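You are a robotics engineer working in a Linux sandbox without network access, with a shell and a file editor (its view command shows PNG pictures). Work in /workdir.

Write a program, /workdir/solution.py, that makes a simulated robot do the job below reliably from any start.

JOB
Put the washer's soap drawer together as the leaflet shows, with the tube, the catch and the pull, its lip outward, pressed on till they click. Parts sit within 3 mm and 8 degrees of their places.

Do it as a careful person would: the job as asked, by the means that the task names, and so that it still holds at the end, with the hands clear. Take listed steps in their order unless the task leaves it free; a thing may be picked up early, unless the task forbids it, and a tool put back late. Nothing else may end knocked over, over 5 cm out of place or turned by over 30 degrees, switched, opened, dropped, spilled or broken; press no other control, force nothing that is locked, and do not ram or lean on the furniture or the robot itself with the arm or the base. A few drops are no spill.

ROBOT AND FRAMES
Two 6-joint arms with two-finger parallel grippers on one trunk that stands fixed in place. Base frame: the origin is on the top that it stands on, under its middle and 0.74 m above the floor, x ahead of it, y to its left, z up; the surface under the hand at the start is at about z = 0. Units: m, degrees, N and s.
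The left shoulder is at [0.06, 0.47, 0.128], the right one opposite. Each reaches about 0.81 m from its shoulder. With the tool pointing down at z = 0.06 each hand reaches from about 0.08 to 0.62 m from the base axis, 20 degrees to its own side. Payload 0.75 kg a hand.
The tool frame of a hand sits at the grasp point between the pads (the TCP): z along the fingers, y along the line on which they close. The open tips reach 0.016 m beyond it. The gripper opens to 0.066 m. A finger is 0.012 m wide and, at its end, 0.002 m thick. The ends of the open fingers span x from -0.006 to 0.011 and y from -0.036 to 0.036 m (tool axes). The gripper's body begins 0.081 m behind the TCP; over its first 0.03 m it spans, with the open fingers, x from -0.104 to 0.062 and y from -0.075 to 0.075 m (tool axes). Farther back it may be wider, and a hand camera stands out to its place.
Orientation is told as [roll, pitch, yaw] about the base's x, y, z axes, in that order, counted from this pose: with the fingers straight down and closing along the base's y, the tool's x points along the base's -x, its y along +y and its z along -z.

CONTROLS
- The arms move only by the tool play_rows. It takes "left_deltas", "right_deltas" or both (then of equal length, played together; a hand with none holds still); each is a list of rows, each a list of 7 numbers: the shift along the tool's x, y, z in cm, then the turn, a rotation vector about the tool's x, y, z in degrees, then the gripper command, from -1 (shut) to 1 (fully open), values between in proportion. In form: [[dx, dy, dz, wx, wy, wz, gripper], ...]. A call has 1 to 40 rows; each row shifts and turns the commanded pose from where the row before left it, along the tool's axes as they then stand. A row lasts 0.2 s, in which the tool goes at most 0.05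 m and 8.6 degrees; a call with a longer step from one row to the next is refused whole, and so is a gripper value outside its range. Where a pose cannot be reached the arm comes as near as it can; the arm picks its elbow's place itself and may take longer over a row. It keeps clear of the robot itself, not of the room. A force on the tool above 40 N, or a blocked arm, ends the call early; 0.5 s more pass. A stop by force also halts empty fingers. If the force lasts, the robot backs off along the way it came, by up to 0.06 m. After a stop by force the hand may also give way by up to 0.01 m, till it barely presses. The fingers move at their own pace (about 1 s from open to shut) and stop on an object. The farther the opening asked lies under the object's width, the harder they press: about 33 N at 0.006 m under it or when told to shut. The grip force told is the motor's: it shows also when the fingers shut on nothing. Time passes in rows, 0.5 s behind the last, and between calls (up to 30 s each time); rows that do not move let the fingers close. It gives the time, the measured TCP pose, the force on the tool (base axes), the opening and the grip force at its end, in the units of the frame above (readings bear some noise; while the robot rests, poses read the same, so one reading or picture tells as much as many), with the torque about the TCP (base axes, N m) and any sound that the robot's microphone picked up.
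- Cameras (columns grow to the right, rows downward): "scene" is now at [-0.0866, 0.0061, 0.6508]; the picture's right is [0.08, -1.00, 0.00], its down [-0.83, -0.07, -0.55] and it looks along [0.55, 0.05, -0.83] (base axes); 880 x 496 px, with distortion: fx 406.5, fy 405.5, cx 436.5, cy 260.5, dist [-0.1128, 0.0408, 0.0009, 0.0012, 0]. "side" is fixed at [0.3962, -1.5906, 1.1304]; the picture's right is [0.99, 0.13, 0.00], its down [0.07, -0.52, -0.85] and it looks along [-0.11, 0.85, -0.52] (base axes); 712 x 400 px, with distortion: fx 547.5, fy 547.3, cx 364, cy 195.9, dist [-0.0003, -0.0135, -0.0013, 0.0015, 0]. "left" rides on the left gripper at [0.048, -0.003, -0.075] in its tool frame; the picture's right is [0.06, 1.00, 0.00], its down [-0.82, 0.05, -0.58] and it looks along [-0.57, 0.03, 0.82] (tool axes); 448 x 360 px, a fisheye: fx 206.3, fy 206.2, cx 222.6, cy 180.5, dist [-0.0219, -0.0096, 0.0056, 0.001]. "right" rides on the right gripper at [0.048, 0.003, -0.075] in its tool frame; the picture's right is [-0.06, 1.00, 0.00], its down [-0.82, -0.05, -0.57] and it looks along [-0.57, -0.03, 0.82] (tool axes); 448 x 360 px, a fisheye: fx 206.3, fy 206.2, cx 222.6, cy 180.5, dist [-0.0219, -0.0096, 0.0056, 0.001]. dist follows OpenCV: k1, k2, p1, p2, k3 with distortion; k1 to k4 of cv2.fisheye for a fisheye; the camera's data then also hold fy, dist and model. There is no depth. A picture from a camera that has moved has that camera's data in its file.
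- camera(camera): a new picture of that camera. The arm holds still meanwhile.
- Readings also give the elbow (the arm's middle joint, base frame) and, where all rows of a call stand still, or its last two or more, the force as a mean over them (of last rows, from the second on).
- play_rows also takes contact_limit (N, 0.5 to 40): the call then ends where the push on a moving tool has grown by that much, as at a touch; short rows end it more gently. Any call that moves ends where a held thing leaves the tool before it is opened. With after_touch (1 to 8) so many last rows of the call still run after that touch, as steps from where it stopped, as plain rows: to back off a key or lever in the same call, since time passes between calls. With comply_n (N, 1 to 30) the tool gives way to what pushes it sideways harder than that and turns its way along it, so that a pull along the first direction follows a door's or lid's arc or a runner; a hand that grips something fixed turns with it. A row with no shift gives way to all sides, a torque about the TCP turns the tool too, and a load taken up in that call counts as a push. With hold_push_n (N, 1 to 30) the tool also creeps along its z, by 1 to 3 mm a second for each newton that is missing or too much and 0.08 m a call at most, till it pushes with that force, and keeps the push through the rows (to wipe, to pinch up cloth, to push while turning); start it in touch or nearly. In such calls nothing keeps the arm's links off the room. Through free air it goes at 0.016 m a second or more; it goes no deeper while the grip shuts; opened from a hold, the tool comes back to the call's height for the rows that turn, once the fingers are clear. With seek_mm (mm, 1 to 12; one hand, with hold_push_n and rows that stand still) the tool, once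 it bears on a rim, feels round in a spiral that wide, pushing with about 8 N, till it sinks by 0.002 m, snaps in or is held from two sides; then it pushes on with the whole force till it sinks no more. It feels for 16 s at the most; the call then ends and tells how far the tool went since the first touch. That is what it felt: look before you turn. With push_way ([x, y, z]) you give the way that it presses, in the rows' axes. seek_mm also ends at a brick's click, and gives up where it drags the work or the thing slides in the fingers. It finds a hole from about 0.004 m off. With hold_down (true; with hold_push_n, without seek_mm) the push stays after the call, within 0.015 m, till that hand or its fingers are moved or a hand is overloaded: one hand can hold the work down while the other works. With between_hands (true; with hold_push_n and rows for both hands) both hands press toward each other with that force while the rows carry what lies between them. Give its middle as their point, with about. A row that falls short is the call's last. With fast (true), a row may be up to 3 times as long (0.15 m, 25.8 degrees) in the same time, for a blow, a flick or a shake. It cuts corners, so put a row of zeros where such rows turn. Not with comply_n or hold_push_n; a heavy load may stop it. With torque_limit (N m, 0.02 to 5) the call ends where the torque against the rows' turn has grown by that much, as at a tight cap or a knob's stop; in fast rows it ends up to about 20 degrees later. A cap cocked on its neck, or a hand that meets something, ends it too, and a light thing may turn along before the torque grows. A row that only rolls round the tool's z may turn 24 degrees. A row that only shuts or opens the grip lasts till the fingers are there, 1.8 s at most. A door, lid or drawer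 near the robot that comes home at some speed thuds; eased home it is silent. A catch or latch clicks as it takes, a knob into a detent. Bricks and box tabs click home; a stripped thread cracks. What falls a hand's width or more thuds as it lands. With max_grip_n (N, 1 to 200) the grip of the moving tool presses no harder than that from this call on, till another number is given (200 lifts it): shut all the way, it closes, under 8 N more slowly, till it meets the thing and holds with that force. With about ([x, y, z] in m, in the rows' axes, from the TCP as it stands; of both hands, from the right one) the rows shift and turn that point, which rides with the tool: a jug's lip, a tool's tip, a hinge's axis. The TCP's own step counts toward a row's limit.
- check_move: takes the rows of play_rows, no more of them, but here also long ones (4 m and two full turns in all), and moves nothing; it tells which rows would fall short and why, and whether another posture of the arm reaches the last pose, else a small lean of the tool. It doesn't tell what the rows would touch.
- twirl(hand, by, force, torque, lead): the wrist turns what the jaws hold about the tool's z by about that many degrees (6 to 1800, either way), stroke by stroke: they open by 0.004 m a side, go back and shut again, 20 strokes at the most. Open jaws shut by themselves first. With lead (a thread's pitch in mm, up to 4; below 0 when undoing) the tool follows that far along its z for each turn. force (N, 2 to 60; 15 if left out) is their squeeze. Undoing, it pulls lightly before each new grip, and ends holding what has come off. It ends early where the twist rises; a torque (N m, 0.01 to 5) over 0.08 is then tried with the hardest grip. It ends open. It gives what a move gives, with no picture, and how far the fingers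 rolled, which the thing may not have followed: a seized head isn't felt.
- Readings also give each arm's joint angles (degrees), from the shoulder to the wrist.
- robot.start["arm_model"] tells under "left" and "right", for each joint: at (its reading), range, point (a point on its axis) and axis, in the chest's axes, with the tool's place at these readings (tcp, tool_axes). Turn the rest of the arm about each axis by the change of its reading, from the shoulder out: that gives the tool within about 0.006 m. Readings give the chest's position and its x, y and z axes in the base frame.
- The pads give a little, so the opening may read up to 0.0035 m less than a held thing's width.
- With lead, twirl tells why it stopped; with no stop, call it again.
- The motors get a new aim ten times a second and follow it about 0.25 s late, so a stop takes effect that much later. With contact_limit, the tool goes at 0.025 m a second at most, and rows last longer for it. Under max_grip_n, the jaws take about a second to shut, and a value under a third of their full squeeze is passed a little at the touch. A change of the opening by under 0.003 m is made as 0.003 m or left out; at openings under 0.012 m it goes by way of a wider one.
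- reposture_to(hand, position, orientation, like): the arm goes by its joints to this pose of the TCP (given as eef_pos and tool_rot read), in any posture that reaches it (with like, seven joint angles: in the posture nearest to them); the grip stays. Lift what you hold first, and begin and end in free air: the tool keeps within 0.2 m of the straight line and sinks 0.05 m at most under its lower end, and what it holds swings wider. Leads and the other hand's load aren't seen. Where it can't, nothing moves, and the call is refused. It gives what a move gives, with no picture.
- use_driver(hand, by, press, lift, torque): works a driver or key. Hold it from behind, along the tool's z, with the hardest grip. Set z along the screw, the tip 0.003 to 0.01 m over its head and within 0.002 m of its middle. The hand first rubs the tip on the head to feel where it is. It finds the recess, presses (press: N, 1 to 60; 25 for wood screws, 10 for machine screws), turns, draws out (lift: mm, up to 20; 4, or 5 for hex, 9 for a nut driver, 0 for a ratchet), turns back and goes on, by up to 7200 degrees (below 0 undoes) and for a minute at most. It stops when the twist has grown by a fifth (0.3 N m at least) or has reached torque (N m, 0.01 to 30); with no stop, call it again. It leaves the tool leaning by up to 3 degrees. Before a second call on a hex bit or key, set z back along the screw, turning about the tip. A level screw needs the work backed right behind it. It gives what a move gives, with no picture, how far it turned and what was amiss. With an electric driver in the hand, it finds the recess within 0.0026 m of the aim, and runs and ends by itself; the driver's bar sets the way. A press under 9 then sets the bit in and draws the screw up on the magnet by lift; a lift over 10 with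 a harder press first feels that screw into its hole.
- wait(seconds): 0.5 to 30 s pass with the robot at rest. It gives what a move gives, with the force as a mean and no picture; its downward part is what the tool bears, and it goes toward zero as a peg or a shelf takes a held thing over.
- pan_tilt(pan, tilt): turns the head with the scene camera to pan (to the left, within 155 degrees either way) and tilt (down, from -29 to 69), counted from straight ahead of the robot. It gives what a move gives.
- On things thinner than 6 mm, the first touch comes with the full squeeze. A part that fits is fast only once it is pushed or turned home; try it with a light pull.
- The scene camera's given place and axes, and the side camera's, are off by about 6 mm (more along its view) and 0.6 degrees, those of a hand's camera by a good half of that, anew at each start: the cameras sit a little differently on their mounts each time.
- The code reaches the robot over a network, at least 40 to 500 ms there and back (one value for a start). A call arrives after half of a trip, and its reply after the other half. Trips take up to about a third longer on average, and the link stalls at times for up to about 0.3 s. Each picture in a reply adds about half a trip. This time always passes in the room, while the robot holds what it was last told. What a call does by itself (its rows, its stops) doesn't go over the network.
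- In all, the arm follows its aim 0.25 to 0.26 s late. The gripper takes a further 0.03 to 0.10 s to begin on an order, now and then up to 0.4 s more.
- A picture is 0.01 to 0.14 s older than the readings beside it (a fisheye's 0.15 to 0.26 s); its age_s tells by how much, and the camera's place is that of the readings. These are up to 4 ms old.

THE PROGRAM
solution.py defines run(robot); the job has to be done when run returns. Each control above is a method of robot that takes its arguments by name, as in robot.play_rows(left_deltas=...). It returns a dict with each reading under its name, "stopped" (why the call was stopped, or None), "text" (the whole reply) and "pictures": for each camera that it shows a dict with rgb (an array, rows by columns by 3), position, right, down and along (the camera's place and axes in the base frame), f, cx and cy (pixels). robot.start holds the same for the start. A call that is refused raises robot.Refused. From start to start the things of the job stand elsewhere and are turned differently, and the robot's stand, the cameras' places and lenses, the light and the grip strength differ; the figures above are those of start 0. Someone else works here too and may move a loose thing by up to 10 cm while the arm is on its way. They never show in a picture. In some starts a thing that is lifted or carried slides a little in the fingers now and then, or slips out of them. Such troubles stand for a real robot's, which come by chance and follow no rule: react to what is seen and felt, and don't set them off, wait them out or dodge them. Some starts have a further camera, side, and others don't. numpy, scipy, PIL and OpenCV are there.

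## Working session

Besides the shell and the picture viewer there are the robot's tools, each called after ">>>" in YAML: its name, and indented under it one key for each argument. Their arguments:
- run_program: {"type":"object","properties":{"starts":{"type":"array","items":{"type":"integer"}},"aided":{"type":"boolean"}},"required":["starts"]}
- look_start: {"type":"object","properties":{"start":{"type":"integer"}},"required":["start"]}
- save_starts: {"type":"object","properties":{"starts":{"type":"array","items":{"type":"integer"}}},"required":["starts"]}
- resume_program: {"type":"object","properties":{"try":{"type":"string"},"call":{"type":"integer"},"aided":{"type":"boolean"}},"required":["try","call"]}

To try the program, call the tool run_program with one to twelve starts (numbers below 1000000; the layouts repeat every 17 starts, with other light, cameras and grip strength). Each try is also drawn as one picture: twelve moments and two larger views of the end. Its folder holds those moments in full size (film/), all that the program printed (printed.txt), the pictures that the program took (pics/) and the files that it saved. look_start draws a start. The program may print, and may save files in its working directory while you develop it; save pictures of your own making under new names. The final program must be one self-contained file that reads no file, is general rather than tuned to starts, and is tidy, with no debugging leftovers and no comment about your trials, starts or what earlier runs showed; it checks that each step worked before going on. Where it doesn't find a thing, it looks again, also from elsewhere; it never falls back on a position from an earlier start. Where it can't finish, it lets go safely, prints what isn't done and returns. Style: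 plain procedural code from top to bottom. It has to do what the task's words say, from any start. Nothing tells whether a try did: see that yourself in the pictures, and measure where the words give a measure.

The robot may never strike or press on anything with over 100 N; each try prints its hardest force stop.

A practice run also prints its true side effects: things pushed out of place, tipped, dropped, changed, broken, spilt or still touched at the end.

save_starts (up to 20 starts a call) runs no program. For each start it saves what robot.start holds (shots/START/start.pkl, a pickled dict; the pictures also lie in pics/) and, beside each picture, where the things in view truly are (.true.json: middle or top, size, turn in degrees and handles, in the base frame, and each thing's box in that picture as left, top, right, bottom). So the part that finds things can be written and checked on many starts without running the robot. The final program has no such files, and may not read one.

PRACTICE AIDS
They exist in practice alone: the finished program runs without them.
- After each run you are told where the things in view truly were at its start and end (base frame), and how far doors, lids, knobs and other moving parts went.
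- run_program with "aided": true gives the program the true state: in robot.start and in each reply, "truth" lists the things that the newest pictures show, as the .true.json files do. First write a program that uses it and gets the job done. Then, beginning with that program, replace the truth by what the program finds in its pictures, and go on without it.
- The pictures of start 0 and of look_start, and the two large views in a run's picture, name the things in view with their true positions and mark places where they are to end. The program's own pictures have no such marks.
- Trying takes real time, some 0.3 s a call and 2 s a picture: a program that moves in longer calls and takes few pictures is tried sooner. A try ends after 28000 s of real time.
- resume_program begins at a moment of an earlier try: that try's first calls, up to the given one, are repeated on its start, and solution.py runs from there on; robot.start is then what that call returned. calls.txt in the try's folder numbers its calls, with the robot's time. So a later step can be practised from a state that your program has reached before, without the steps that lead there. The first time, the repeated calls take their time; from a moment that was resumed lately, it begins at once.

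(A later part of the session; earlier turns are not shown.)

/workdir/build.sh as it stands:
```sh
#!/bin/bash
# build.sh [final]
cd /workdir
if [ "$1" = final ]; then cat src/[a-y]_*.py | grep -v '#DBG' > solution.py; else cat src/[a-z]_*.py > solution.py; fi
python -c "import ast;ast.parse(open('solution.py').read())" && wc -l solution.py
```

View /workdir/start0/pics/000_scene.png

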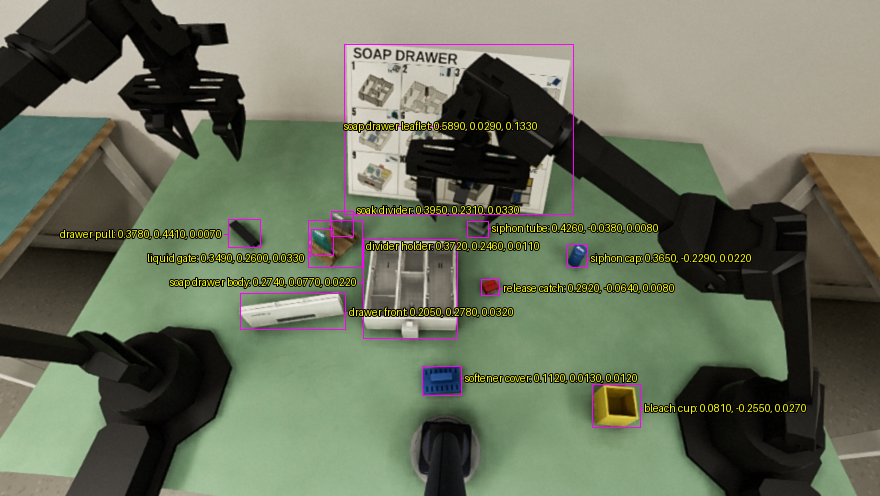

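```bash
cd /workdir; cat dev/t.py; cat dev/mont.py; ls shots/0 shots/0/pics; cat shots/0/pics/*scene*.true.json | head -c 5000; ls pics
```

```text
exec(open('dev/lib.py').read())
class R: start=pickle.load(open('shots/0/start.pkl','rb'))
wake_up(R)
ims=[]
for run in ('004_start8','004_start10'):
    d=pickle.load(open(f'runs/{run}/log.pkl','rb'))[0]; c=d['pictures']['scene']; t0=time.time()
    v=make_view(c,picture_pose(c)); F=survey(v); print(time.time()-t0)
    ims.append(overlay(v,list(F.items()),2,crop=(0,50,880,496)))
mont(ims,'pics/m.png',1)
import sys,cv2,numpy as np
def mont(files,out,cols=3,scale=1.0,rot=False,crop=None):
    ims=[]
    for f in files:
        im=cv2.imread(f) if isinstance(f,str) else f
        if crop: im=im[crop[1]:crop[3],crop[0]:crop[2]]
        if rot: im=im[::-1,::-1]
        im=cv2.resize(im,None,fx=scale,fy=scale,interpolation=cv2.INTER_CUBIC if scale>1 else cv2.INTER_AREA)
        if isinstance(f,str): cv2.putText(im,f.split('/')[-1][:-4],(3,14),0,0.5,(0,255,255),1)
        ims.append(im)
    H=max(i.shape[0] for i in ims);W=max(i.shape[1] for i in ims)
    ims=[cv2.copyMakeBorder(i,0,H-i.shape[0],0,W-i.shape[1],0) for i in ims]
    while len(ims)%cols: ims.append(np.zeros_like(ims[0]))
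    cv2.imwrite(out,np.vstack([np.hstack(ims[j:j+cols]) for j in range(0,len(ims),cols)]))
if __name__=='__main__':
    import argparse
    a=argparse.ArgumentParser();a.add_argument('files',nargs='+');a.add_argument('-o',default='/workdir/pics/m.png');a.add_argument('-c',type=int,default=3);a.add_argument('-s',type=float,default=1);a.add_argument('-r',action='store_true');a.add_argument('--crop',type=int,nargs=4)
    a=a.parse_args();mont(a.files,a.o,a.c,a.s,a.r,a.crop)
shots/0:
pics
start.pkl

shots/0/pics:
000_left.json
000_left.png
000_left.true.json
000_right.json
000_right.png
000_right.true.json
000_scene.json
000_scene.png
000_scene.true.json
000_side.json
000_side.png
000_side.true.json
{"time_s": 0.0, "things": [{"name": "soap drawer body", "centre": [0.274, 0.077, 0.022], "size": [0.156, 0.183, 0.044], "yaw": 94.0, "tilt": 0, "foot_top_z": [0.0, 0.044], "box": [363, 239, 457, 338]}, {"name": "siphon cap", "centre": [0.365, -0.229, 0.022], "size": [0.025, 0.025, 0.044], "yaw": 48.0, "tilt": 0, "foot_top_z": [0.0, 0.044], "box": [567, 244, 587, 267]}, {"name": "softener cover", "centre": [0.112, 0.013, 0.012], "size": [0.043, 0.061, 0.024], "yaw": 8.0, "tilt": 0, "foot_top_z": [0.0, 0.024], "box": [422, 366, 461, 395]}, {"name": "liquid gate", "centre": [0.349, 0.26, 0.033], "size": [0.047, 0.012, 0.056], "yaw": -122.0, "tilt": 2, "foot_top_z": [0.005, 0.061], "box": [311, 229, 333, 255]}, {"name": "soak divider", "centre": [0.395, 0.231, 0.033], "size": [0.047, 0.012, 0.056], "yaw": -122.0, "tilt": 2, "foot_top_z": [0.005, 0.061], "box": [331, 211, 353, 236]}, {"name": "bleach cup", "centre": [0.081, -0.255, 0.027], "size": [0.047, 0.047, 0.054], "yaw": 88.0, "tilt": 0, "foot_top_z": [0.0, 0.054], "box": [592, 384, 640, 427]}, {"name": "drawer front", "centre":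 [0.205, 0.278, 0.032], "size": [0.168, 0.014, 0.063], "yaw": -76.0, "tilt": 0, "foot_top_z": [0.0, 0.063], "box": [240, 293, 345, 329]}, {"name": "siphon tube", "centre": [0.426, -0.038, 0.008], "size": [0.015, 0.015, 0.04], "yaw": 58.0, "tilt": 90, "foot_top_z": [0.0, 0.015], "box": [467, 221, 488, 237]}, {"name": "release catch", "centre": [0.292, -0.064, 0.008], "size": [0.026, 0.015, 0.02], "yaw": -63.0, "tilt": 90, "foot_top_z": [0.0, 0.015], "box": [481, 279, 499, 295]}, {"name": "drawer pull", "centre": [0.378, 0.441, 0.007], "size": [0.084, 0.02, 0.014], "yaw": -127.0, "tilt": 0, "foot_top_z": [0.0, 0.014], "box": [228, 219, 260, 247]}, {"name": "divider holder", "centre": [0.372, 0.246, 0.011], "size": [0.064, 0.09, 0.022], "yaw": -122.0, "tilt": 0, "foot_top_z": [0.0, 0.022], "box": [308, 220, 362, 267]}, {"name": "soap drawer leaflet", "centre": [0.589, 0.029, 0.133], "size": [0.42, 0.193, 0.265], "yaw": -94.0, "tilt": 0, "foot_top_z": [0.0, 0.265], "box": [344, 44, 573, 214]}]}a.png
m.png
m0.png
m1.png
m2.png
```

```bash
cd /workdir; ./build.sh
```

```text
888 solution.py
```

>>> run_program:
  starts: [0,2,4,5]
  aided: true

```text
start 0: the program ran to its end; ended at 110 s after 50 calls; force stops 0; side effects: none; picture: runs/009_start0/film.png
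truly, at the start (base frame, m): soap drawer body middle [0.274, 0.077, 0.022], turned 94.0 degrees; siphon cap middle [0.365, -0.229, 0.022], turned 48.0 degrees; softener cover middle [0.112, 0.013, 0.012], turned 8.0 degrees; liquid gate middle [0.349, 0.26, 0.033], turned -122.0 degrees; soak divider middle [0.395, 0.231, 0.033], turned -122.0 degrees; bleach cup middle [0.081, -0.255, 0.027], turned 88.0 degrees; drawer front middle [0.205, 0.278, 0.032], turned -76.0 degrees; siphon tube middle [0.426, -0.038, 0.008], turned 58.0 degrees; release catch middle [0.292, -0.064, 0.008], turned -63.0 degrees; drawer pull middle [0.378, 0.441, 0.007], turned -127.0 degrees; divider holder middle [0.372, 0.246, 0.011], turned -122.0 degrees; soap drawer leaflet middle [0.589, 0.029, 0.133], turned -94.0 degrees
truly, at the end (base frame, m): soap drawer body middle [0.274, 0.077, 0.022], turned 94.0 degrees; siphon cap middle [0.365, -0.229, 0.022], turned 48.0 degrees; softener cover middle [0.112, 0.013, 0.012], turned 8.0 degrees; liquid gate middle [0.349, 0.26, 0.033], turned -122.0 degrees; soak divider middle [0.395, 0.231, 0.033], turned -122.0 degrees; bleach cup middle [0.081, -0.255, 0.027], turned 88.0 degrees; drawer front middle [0.205, 0.278, 0.032], turned -76.0 degrees; siphon tube middle [0.426, -0.038, 0.008], turned 58.0 degrees; release catch middle [0.292, -0.064, 0.008], turned -63.0 degrees; drawer pull middle [0.378, 0.441, 0.007], turned -127.0 degrees; divider holder middle [0.372, 0.246, 0.011], turned -122.0 degrees
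real 138 cpu 20 calls 50

start 2: the program ran to its end; ended at 113 s after 50 calls; force stops 0; side effects: none; picture: runs/009_start2/film.png
truly, at the start (base frame, m): soap drawer body middle [0.341, 0.064, 0.022], turned -67.0 degrees; siphon cap middle [0.325, -0.342, 0.022], turned 159.0 degrees; softener cover middle [0.128, -0.019, 0.012], turned -40.0 degrees; liquid gate middle [0.292, 0.238, 0.033], turned -85.0 degrees; soak divider middle [0.345, 0.243, 0.033], turned -85.0 degrees; bleach cup middle [0.297, -0.09, 0.027], turned 24.0 degrees; drawer front middle [0.107, 0.201, 0.032], turned -83.0 degrees; siphon tube middle [0.215, -0.105, 0.008], turned -130.0 degrees; release catch middle [0.047, -0.193, 0.008], turned 79.0 degrees; drawer pull middle [0.441, 0.239, 0.007], turned 114.0 degrees; divider holder middle [0.319, 0.241, 0.011], turned -85.0 degrees; soap drawer leaflet middle [0.614, 0.035, 0.133], turned -84.0 degrees
truly, at the end (base frame, m): soap drawer body middle [0.341, 0.064, 0.022], turned -67.0 degrees; siphon cap middle [0.325, -0.342, 0.022], turned 159.0 degrees; softener cover middle [0.128, -0.019, 0.012], turned -40.0 degrees; liquid gate middle [0.292, 0.238, 0.033], turned -85.0 degrees; soak divider middle [0.345, 0.243, 0.033], turned -85.0 degrees; bleach cup middle [0.297, -0.09, 0.027], turned 24.0 degrees; drawer front middle [0.107, 0.201, 0.032], turned -83.0 degrees; siphon tube middle [0.215, -0.105, 0.008], turned -130.0 degrees; release catch middle [0.047, -0.193, 0.008], turned 79.0 degrees; drawer pull middle [0.441, 0.239, 0.007], turned 114.0 degrees; divider holder middle [0.319, 0.241, 0.011], turned -85.0 degrees
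real 135 cpu 20 calls 50

start 4: the program ran to its end; ended at 105 s after 50 calls; force stops 0; side effects: none; picture: runs/009_start4/film.png
truly, at the start (base frame, m): soap drawer body middle [0.188, -0.068, 0.022], turned -61.0 degrees; siphon cap middle [0.342, 0.0, 0.022], turned -118.0 degrees; softener cover middle [0.121, -0.274, 0.012], turned 82.0 degrees; liquid gate middle [0.251, 0.137, 0.033], turned -85.0 degrees; soak divider middle [0.304, 0.142, 0.033], turned -85.0 degrees; bleach cup middle [0.417, -0.073, 0.027], turned -37.0 degrees; drawer front middle [0.183, 0.251, 0.032], turned -85.0 degrees; siphon tube middle [0.251, -0.223, 0.008], turned 40.0 degrees; release catch middle [0.374, -0.225, 0.008], turned 25.0 degrees; drawer pull middle [-0.021, 0.167, 0.007], turned 62.0 degrees; divider holder middle [0.278, 0.14, 0.011], turned -85.0 degrees; soap drawer leaflet middle [0.578, -0.053, 0.133], turned -91.0 degrees
truly, at the end (base frame, m): soap drawer body middle [0.188, -0.068, 0.022], turned -61.0 degrees; siphon cap middle [0.342, 0.0, 0.022], turned -118.0 degrees; softener cover middle [0.121, -0.274, 0.012], turned 82.0 degrees; liquid gate middle [0.251, 0.137, 0.033], turned -85.0 degrees; soak divider middle [0.304, 0.142, 0.033], turned -85.0 degrees; bleach cup middle [0.417, -0.073, 0.027], turned -37.0 degrees; drawer front middle [0.183, 0.251, 0.032], turned -85.0 degrees; siphon tube middle [0.251, -0.223, 0.008], turned 40.0 degrees; release catch middle [0.374, -0.225, 0.008], turned 25.0 degrees; drawer pull middle [-0.021, 0.167, 0.007], turned 62.0 degrees; divider holder middle [0.278, 0.14, 0.011], turned -85.0 degrees
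real 119 cpu 14 calls 50

start 5: the program ran to its end; ended at 103 s after 50 calls; force stops 0; side effects: none; picture: runs/009_start5/film.png
truly, at the start (base frame, m): soap drawer body middle [0.154, -0.039, 0.022], turned 93.0 degrees; siphon cap middle [0.053, -0.205, 0.022], turned 111.0 degrees; softener cover middle [0.271, -0.247, 0.012], turned -110.0 degrees; liquid gate middle [0.283, 0.039, 0.033], turned -90.0 degrees; soak divider middle [0.336, 0.039, 0.033], turned -90.0 degrees; bleach cup middle [0.392, -0.321, 0.027], turned -67.0 degrees; drawer front middle [0.059, 0.146, 0.032], turned -85.0 degrees; siphon tube middle [0.182, -0.226, 0.008], turned 109.0 degrees; release catch middle [0.04, -0.289, 0.008], turned -68.0 degrees; drawer pull middle [0.241, 0.275, 0.007], turned -117.0 degrees; soap drawer leaflet middle [0.5, 0.067, 0.133], turned -91.0 degrees
truly, at the end (base frame, m): soap drawer body middle [0.154, -0.039, 0.022], turned 93.0 degrees; siphon cap middle [0.053, -0.205, 0.022], turned 111.0 degrees; softener cover middle [0.271, -0.247, 0.012], turned -110.0 degrees; liquid gate middle [0.283, 0.039, 0.033], turned -90.0 degrees; soak divider middle [0.336, 0.039, 0.033], turned -90.0 degrees; bleach cup middle [0.392, -0.321, 0.027], turned -67.0 degrees; drawer front middle [0.059, 0.146, 0.032], turned -85.0 degrees; siphon tube middle [0.182, -0.226, 0.008], turned 109.0 degrees; release catch middle [0.04, -0.289, 0.008], turned -68.0 degrees; drawer pull middle [0.241, 0.275, 0.007], turned -117.0 degrees
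real 123 cpu 16 calls 50
```

```bash
cd /workdir; for s in 0 2 4 5; do echo == $s; cut -c1-260 runs/009_start$s/notes.txt | grep -v travel; done | head -190
```

```text
== 0
[4 8s] scan body 0.99
[4 8s] quarters [np.float64(0.61), np.float64(0.41), np.float64(0.58), np.float64(0.41)]
[4 8s] scan holder 0.40
[4 8s] scan front 0.97
[4 8s] scan cup 0.96
[4 8s] scan cover 0.96
[4 8s] scan cap 0.92
[4 8s] scan catch 0.65
[4 8s] scan pull 0.77
[4 8s] scan tube 0.78
[4 8s] shown 1 survey
[10 25s] mount left [-0.07  3.46  0.67  0.    0.02  0.14] 0.13
[12 29s] quarters [np.float64(0.84), np.float64(0.44), np.float64(0.78), np.float64(0.44)]
[12 29s] shown 2 cal 0.84
[12 29s] calibration left [-0.33 -0.1   0.02 -2.11 -2.16  1.9   0.02 -0.    0.02  0.05 -0.07  0.03 -5.55  7.02 -0.1   1.11] [0.09]
[14 32s] quarters [np.float64(0.82)]
[14 32s] shown 3 cal 0.82
[14 32s] calibration left [ 0.14 -0.21  0.18 -2.26 -2.11  4.6   0.04 -0.01 -0.03  0.36 -0.09  0.08 -7.7   5.28 -0.08 -1.14] [0.62 0.4 ]
[16 37s] quarters [np.float64(0.92)]
[16 37s] shown 4 cal 0.92
[16 37s] calibration left [ 0.14  0.15 -0.2  -2.33 -2.03  4.62  0.62 -0.09 -0.41  0.33 -0.17  0.08 -7.92  6.36  0.13 -1.11] [0.51 0.88 0.63]
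[18 41s] quarters [np.float64(0.95)]
[18 41s] shown 5 cal 0.95
[18 41s] calibration left [ 0.14  0.09 -0.1  -2.32 -2.04  4.66  0.71  0.04 -0.55  0.33 -0.2   0.08 -7.81  5.82  0.27 -1.12] [0.54 0.72 0.73 0.87]
[20 44s] quarters [np.float64(0.93)]
[20 44s] shown 6 cal 0.93
[20 44s] calibration left [ 0.13  0.02 -0.01 -2.3  -2.06  4.6   0.71  0.05 -0.6   0.33 -0.21  0.08 -7.61  5.42  0.23 -1.09] [0.67 0.68 0.84 0.58 0.4 ]
[22 49s] quarters [np.float64(0.93)]
[22 49s] shown 7 cal 0.93
[22 49s] calibration left [ 0.16 -0.01 -0.02 -2.35 -2.07  4.72  0.53  0.21 -0.47  0.38 -0.12  0.08 -7.73  5.66  0.06 -1.19] [0.49 0.96 0.95 0.71 0.69 1.67]
[24 53s] quarters [np.float64(0.88)]
[24 53s] shown 8 cal 0.88
[24 53s] calibration left [ 0.16  0.08 -0.07 -2.36 -2.01  4.69  0.63  0.05 -0.62  0.3  -0.18  0.08 -7.59  5.56  0.34 -1.18] [0.84 1.08 1.15 0.86 0.58 1.81 1.55]
[26 57s] quarters [np.float64(0.82)]
[26 57s] shown 9 cal 0.82
[26 57s] calibration left [ 0.14  0.14 -0.2  -2.34 -1.96  4.62  0.69  0.12 -0.86  0.31 -0.18  0.08 -7.88  5.91 -0.02 -1.14] [0.73 0.8  1.17 0.97 0.62 1.96 1.64 1.05]
[33 66s] mount right [-2.06  3.24 -0.14  0.05 -0.09 -0.09] 0.09
[35 71s] quarters [np.float64(0.92), np.float64(0.46), np.float64(0.86), np.float64(0.45)]
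[35 71s] shown 10 cal 0.92
[35 71s] calibration right [-0.27 -0.18 -0.13  3.6  -1.66  3.93  0.01  0.    0.   -0.05 -0.04  0.07 -3.99 -3.94 -0.02  1.51] [0.07]
[37 74s] quarters [np.float64(0.79)]
[37 74s] shown 11 cal 0.79
[37 74s] calibration right [-0.34 -0.24 -0.07  3.51 -1.48  3.43  0.11  0.01  0.05 -0.23 -0.11  0.06 -4.37 -2.73 -0.19  1.92] [0.48 0.35]
[39 78s] quarters [np.float64(0.78)]
[39 78s] shown 12 cal 0.78
[39 78s] calibration right [-0.28 -0.19 -0.04  3.46 -1.69  3.59  0.59 -0.57 -0.22 -0.17 -0.02  0.06 -4.81 -2.69  0.22  1.76] [0.73 0.66 0.83]
[41 83s] quarters [np.float64(0.95)]
[41 83s] shown 13 cal 0.95
[41 83s] calibration right [-0.28 -0.18 -0.09  3.5  -1.76  3.65  0.11 -0.11 -0.26 -0.09  0.1   0.06 -4.71 -3.69 -0.28  1.68] [0.76 1.01 1.64 1.05]
[43 88s] quarters [np.float64(0.78)]
[43 88s] shown 14 cal 0.78
[43 88s] calibration right [-0.28 -0.12 -0.17  3.49 -1.71  3.64  0.08 -0.07 -0.26 -0.06  0.12  0.06 -4.74 -3.75 -0.09  1.7 ] [1.15 0.95 1.83 1.16 1.44]
[45 94s] quarters [np.float64(0.85)]
[45 94s] shown 15 cal 0.85
[45 94s] calibration right [-0.29 -0.09 -0.19  3.51 -1.72  3.63  0.13 -0.06 -0.24 -0.07  0.1   0.06 -4.76 -3.83  0.06  1.73] [0.99 0.95 1.78 1.23 1.52 0.62]
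[47 99s] quarters [np.float64(0.95)]
[47 99s] shown 16 cal 0.95
[47 99s] calibration right [-0.29 -0.14 -0.18  3.49 -1.72  3.68  0.13  0.11 -0.06 -0.05  0.14  0.07 -4.68 -3.98 -0.1   1.68] [1.07 1.02 1.87 0.98 1.57 0.63 0.61]
[49 104s] quarters [np.float64(0.88)]
[49 104s] shown 17 cal 0.88
[49 104s] calibration right [-0.28 -0.1  -0.22  3.5  -1.7   3.72  0.23  0.12 -0.13 -0.06  0.11  0.07 -4.62 -4.05 -0.07  1.64] [0.94 0.91 1.72 1.22 1.62 0.66 0.74 1.04]
== 2
[4 8s] scan body 0.85
[4 8s] quarters [np.float64(0.88), np.float64(0.4), np.float64(0.95), np.float64(0.41)]
[4 8s] scan holder 0.48
[4 8s] scan front 0.98
[4 8s] scan cup 0.86
[4 8s] scan cover 0.97
[4 8s] scan cap 0.89
[4 8s] scan catch 0.68
[4 8s] scan pull 0.98
[4 8s] scan tube 0.82
[4 8s] shown 1 survey
[10 25s] mount left [ 0.95 -3.16 -5.46 -0.2   0.01  0.01] 0.15
[12 30s] quarters [np.float64(0.88), np.float64(0.45), np.float64(0.79), np.float64(0.4)]
[12 30s] shown 2 cal 0.88
[12 30s] calibration left [ 0.61 -0.22 -0.16 -4.05 -1.66 -2.55  0.    0.02 -0.    0.09 -0.03 -0.05  7.28  9.06  0.   -0.71] [0.09]
[14 33s] quarters [np.float64(0.84)]
[14 33s] shown 3 cal 0.84
[14 33s] calibration left [ 0.58 -0.22 -0.05 -3.5  -1.98 -2.6  -0.15  0.01 -0.19  0.52  0.15 -0.05  5.12  8.46  0.35 -0.93] [0.87 0.71]
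[16 37s] quarters [np.float64(0.87)]
[16 37s] shown 4 cal 0.87
[16 37s] calibration left [ 0.62 -0.27 -0.04 -3.65 -2.08 -2.4   0.12 -0.48 -0.28  0.46  0.26 -0.04  5.58  8.88  0.17 -1.01] [0.92 1.35 1.19]
[18 41s] quarters [np.float64(0.92)]
[18 41s] shown 5 cal 0.92
[18 41s] calibration left [ 0.53 -0.25 -0.06 -3.68 -2.09 -2.87  0.14 -0.28 -0.61  0.2   0.24 -0.05  5.63  9.28 -0.07 -0.6 ] [1.39 1.22 1.64 0.9 ]
[20 44s] quarters [np.float64(0.96)]
[20 44s] shown 6 cal 0.96
[20 44s] calibration left [ 0.53 -0.36  0.04 -3.65 -2.08 -2.9   0.2  -0.24 -0.53  0.21  0.22 -0.05  5.87  8.87 -0.22 -0.59] [1.5  1.25 1.66 1.11 0.67]
[22 50s] quarters [np.float64(0.93)]
[22 50s] shown 7 cal 0.93
[22 50s] calibration left [ 0.53 -0.25 -0.14 -3.72 -1.99 -2.9   0.13 -0.06 -0.42  0.16  0.3  -0.05  5.64  9.43 -0.17 -0.57] [1.18 1.83 2.02 0.99 1.19 2.05]
[24 54s] quarters [np.float64(0.92)]
[24 54s] shown 8 cal 0.92
[24 54s] calibration left [ 0.53 -0.31 -0.1  -3.67 -2.   -2.89  0.04  0.1  -0.34  0.22  0.29 -0.05  5.45  9.38 -0.38 -0.6 ] [1.17 1.76 1.83 1.34 0.96 2.24 1.12]
[26 57s] quarters [np.float64(0.78)]
[26 57s] shown 9 cal 0.78
[26 57s] calibration left [ 0.5  -0.34 -0.27 -3.58 -1.83 -3.09  0.15  0.21 -0.41  0.25  0.24 -0.05  5.28  9.39 -1.41 -0.49] [1.42 1.63 1.74 1.6  0.83 3.26 0.9  2.5 ]
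[33 66s] mount right [-2.47  2.46 -0.76 -0.   -0.02 -0.08] 0.11
[35 72s] quarters [np.float64(0.65), np.float64(0.4), np.float64(0.59), np.float64(0.34)]
[35 72s] shown 10 cal 0.65
[35 72s] calibration right [-0.12  0.01 -0.04 -0.14 -0.5   0.69 -0.01 -0.    0.   -0.    0.    0.01  3.22  3.91  0.    0.28] [0.01]
[37 76s] quarters [np.float64(0.53)]
[37 76s] shown 11 cal 0.53
[39 80s] quarters [np.float64(0.61)]
[39 80s] shown 12 cal 0.61
[39 80s] calibration right [-0.35 -0.35  0.96 -0.66 -0.74 -1.62  1.07 -0.74 -0.76 -0.64 -0.54 -0.03 -0.52  9.32  1.    2.29] [1.72 1.61]
[41 85s] quarters [np.float64(0.67)]
[41 85s] shown 13 cal 0.67
[41 85s] calibration right [-0.25 -0.31  0.93 -0.4  -0.82 -0.7   1.31  0.21 -0.86 -0.16 -0.49 -0.01  1.72  7.82  1.59  1.42] [2.19 2.87 1.48]
[43 91s] quarters [np.float64(0.63)]
[43 91s] shown 14 cal 0.63
[43 91s] calibration right [-0.22 -0.33  1.03 -0.48 -0.78 -0.51  1.13  0.08 -1.04 -0.17 -0.37 -0.01  2.12  8.45  1.72  1.29] [2.31 3.45 1.47 1.99]
[45 95s] quarters [np.float64(0.65)]
[45 95s] shown 15 cal 0.65
[45 95s] calibration right [-0.24 -0.32  1.   -0.45 -0.88 -0.6   1.16  0.25 -0.96 -0.09 -0.39 -0.01  1.77  7.93  1.74  1.38] [2.15 3.3  1.   2.77 1.69]
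[47 102s] quarters [np.float64(0.66)]
[47 102s] shown 16 cal 0.66
[47 102s] calibration right [-0.19 -0.23  0.83 -0.49 -0.95 -0.29  0.7   0.33 -0.85  0.02 -0.24 -0.01  1.42  6.77  1.53  1.12] [2.56 3.9  1.04 2.92 1.19 2.29]
[49 107s] quarters [np.float64(0.26)]
[49 107s] shown 17 cal 0.26
== 4
[4 8s] scan body 0.82
[4 8s] quarters [np.float64(0.56), np.float64(0.57), np.float64(0.55), np.float64(0.57)]
[4 8s] scan holder 0.48
[4 8s] scan front 0.92
[4 8s] scan cup 0.77
[4 8s] scan cover 0.97
[4 8s] scan cap 0.85
[4 8s] scan catch 0.73
[4 8s] scan pull 0.72
[4 8s] scan tube 0.87
[4 8s] shown 1 survey
[10 20s] mount left [-1.08  3.59  6.78 -0.27 -0.13  0.1 ] 0.11
[12 26s] quarters [np.float64(0.46), np.float64(0.76), np.float64(0.47), np.float64(0.65)]
[12 26s] shown 2 cal 0.76
[12 26s] calibration left [-0.03  0.03 -0.11 -0.91 -1.96  0.29 -0.01  0.    0.01  0.02 -0.03  0.01  1.54 -3.65 -0.05  0.22] [0.02]
[14 29s] quarters [np.float64(0.68)]
[14 29s] shown 3 cal 0.68
[14 29s] calibration left [ 0.1  -0.21  0.3  -0.88 -2.01  1.12  0.01 -0.   -0.04  0.18 -0.05  0.02  0.52 -5.47 -0.06 -0.51] [0.55 0.54]
[16 33s] quarters [np.float64(0.77)]
[16 33s] shown 4 cal 0.77
[16 33s] calibration left [ 0.15 -0.23  0.26 -0.94 -2.1   1.36 -0.07 -0.45  0.09  0.19  0.05  0.02  0.5  -4.72 -0.55 -0.69] [0.39 0.95 0.88]
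[18 38s] quarters [np.float64(0.84)]
[18 38s] shown 5 cal 0.84
[18 38s] calibration left [ 0.14 -0.32  0.31 -0.88 -2.07  1.35 -0.12 -0.15  0.03  0.23  0.06  0.02  0.19 -5.04 -0.93 -0.71] [0.4  0.97 1.07 0.86]
[20 41s] quarters [np.float64(0.89)]
[20 41s] shown 6 cal 0.89
[20 41s] calibration left [ 0.12 -0.31  0.28 -0.88 -2.02  1.29 -0.04 -0.16 -0.13  0.2   0.01  0.02  0.21 -5.12 -1.06 -0.67] [0.53 1.1  1.09 0.9  0.92]
[22 49s] quarters [np.float64(0.87)]
[22 49s] shown 7 cal 0.87
[22 49s] calibration left [ 0.1  -0.22  0.2  -0.88 -1.94  1.05 -0.14 -0.17 -0.15  0.08  0.02  0.02  0.47 -4.99 -0.68 -0.5 ] [1.05 0.66 1.62 1.15 1.02 1.84]
[24 53s] quarters [np.float64(0.68)]
[24 53s] shown 8 cal 0.68
[24 53s] calibration left [ 0.08 -0.29  0.26 -0.75 -1.99  1.02 -0.    0.16 -0.02  0.2  -0.08  0.02  0.01 -4.95 -0.81 -0.5 ] [0.79 1.45 1.87 0.6  0.98 2.81 3.6 ]
[26 57s] quarters [np.float64(0.73)]
[26 57s] shown 9 cal 0.73
[26 57s] calibration left [ 0.08 -0.28  0.28 -0.73 -2.    1.08  0.07  0.22 -0.05  0.2  -0.11  0.02 -0.15 -4.97 -0.63 -0.55] [1.02 1.63 1.72 0.75 0.96 2.79 3.3  1.38]
[33 66s] mount right [ 2.04 -0.58 -1.91  0.07  0.11 -0.13] 0.16
[35 71s] quarters [np.float64(0.61), np.float64(0.34), np.float64(0.55), np.float64(0.34)]
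[35 71s] shown 10 cal 0.61
[35 71s] calibration right [-0.11 -0.46 -0.26  1.32  0.77 -0.75  0.   -0.02 -0.04 -0.05  0.01 -0.01  6.14 -6.5   0.17 -0.57] [0.04]
[37 74s] quarters [np.float64(0.53)]
[37 74s] shown 11 cal 0.53
[39 78s] quarters [np.float64(0.57)]
[39 78s] shown 12 cal 0.57
[41 82s] quarters [np.float64(0.55)]
[41 82s] shown 13 cal 0.55
[43 86s] quarters [np.float64(0.68)]
[43 86s] shown 14 cal 0.68
[43 86s] calibration right [-0.55 -0.16 -0.56  2.24  0.75 -3.23 -0.42  0.38 -0.21  0.31  0.11 -0.06  6.67 -8.08  0.27  1.08] [0.59 0.7 ]
[45 91s] quarters [np.float64(0.67)]
[45 91s] shown 15 cal 0.67
[45 91s] calibration right [-0.38 -0.51 -0.34  1.78  0.63 -2.38 -0.89 -0.05 -0.11  0.08  0.47 -0.04  5.83 -7.33 -0.65  0.52] [0.91 1.45 1.1 ]
[47 95s] quarters [np.float64(0.67)]
[47 95s] shown 16 cal 0.67
[47 95s] calibration right [-0.33 -0.31 -0.51  1.62  0.97 -2.08 -0.33 -0.2  -0.26 -0.14  0.16 -0.04  6.06 -6.36 -0.22  0.32] [1.8  2.34 2.37 1.81]
[49 99s] quarters [np.float64(0.66)]
[49 99s] shown 17 cal 0.66
[49 99s] calibration right [-0.35 -0.3  -0.26  1.56  0.66 -2.25 -0.05 -0.07 -1.08 -0.16  0.12 -0.04  5.6  -6.3   0.17  0.48] [1.08 3.12 2.28 2.01 1.76]
== 5
[4 6s] scan body 0.96
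[4 6s] quarters [np.float64(0.94), np.float64(0.38), np.float64(0.86), np.float64(0.39)]
[4 6s] scan holder 0.72
[4 6s] scan front 0.97
[4 6s] scan cup 0.80
[4 6s] scan cover 0.94
[4 6s] scan cap 0.89
[4 6s] scan catch 0.76
```

```bash
cd /workdir; python dev/mont.py runs/009_start2/shown/01[0-3].jpg runs/009_start2/shown/017.jpg runs/009_start4/shown/011.jpg -c 2 -s 1; python dev/mont.py runs/009_start{0,2,4,5}/shown/001.jpg -c 2 -s 0.55 -o pics/m0.png
```

```text
(no output)
```

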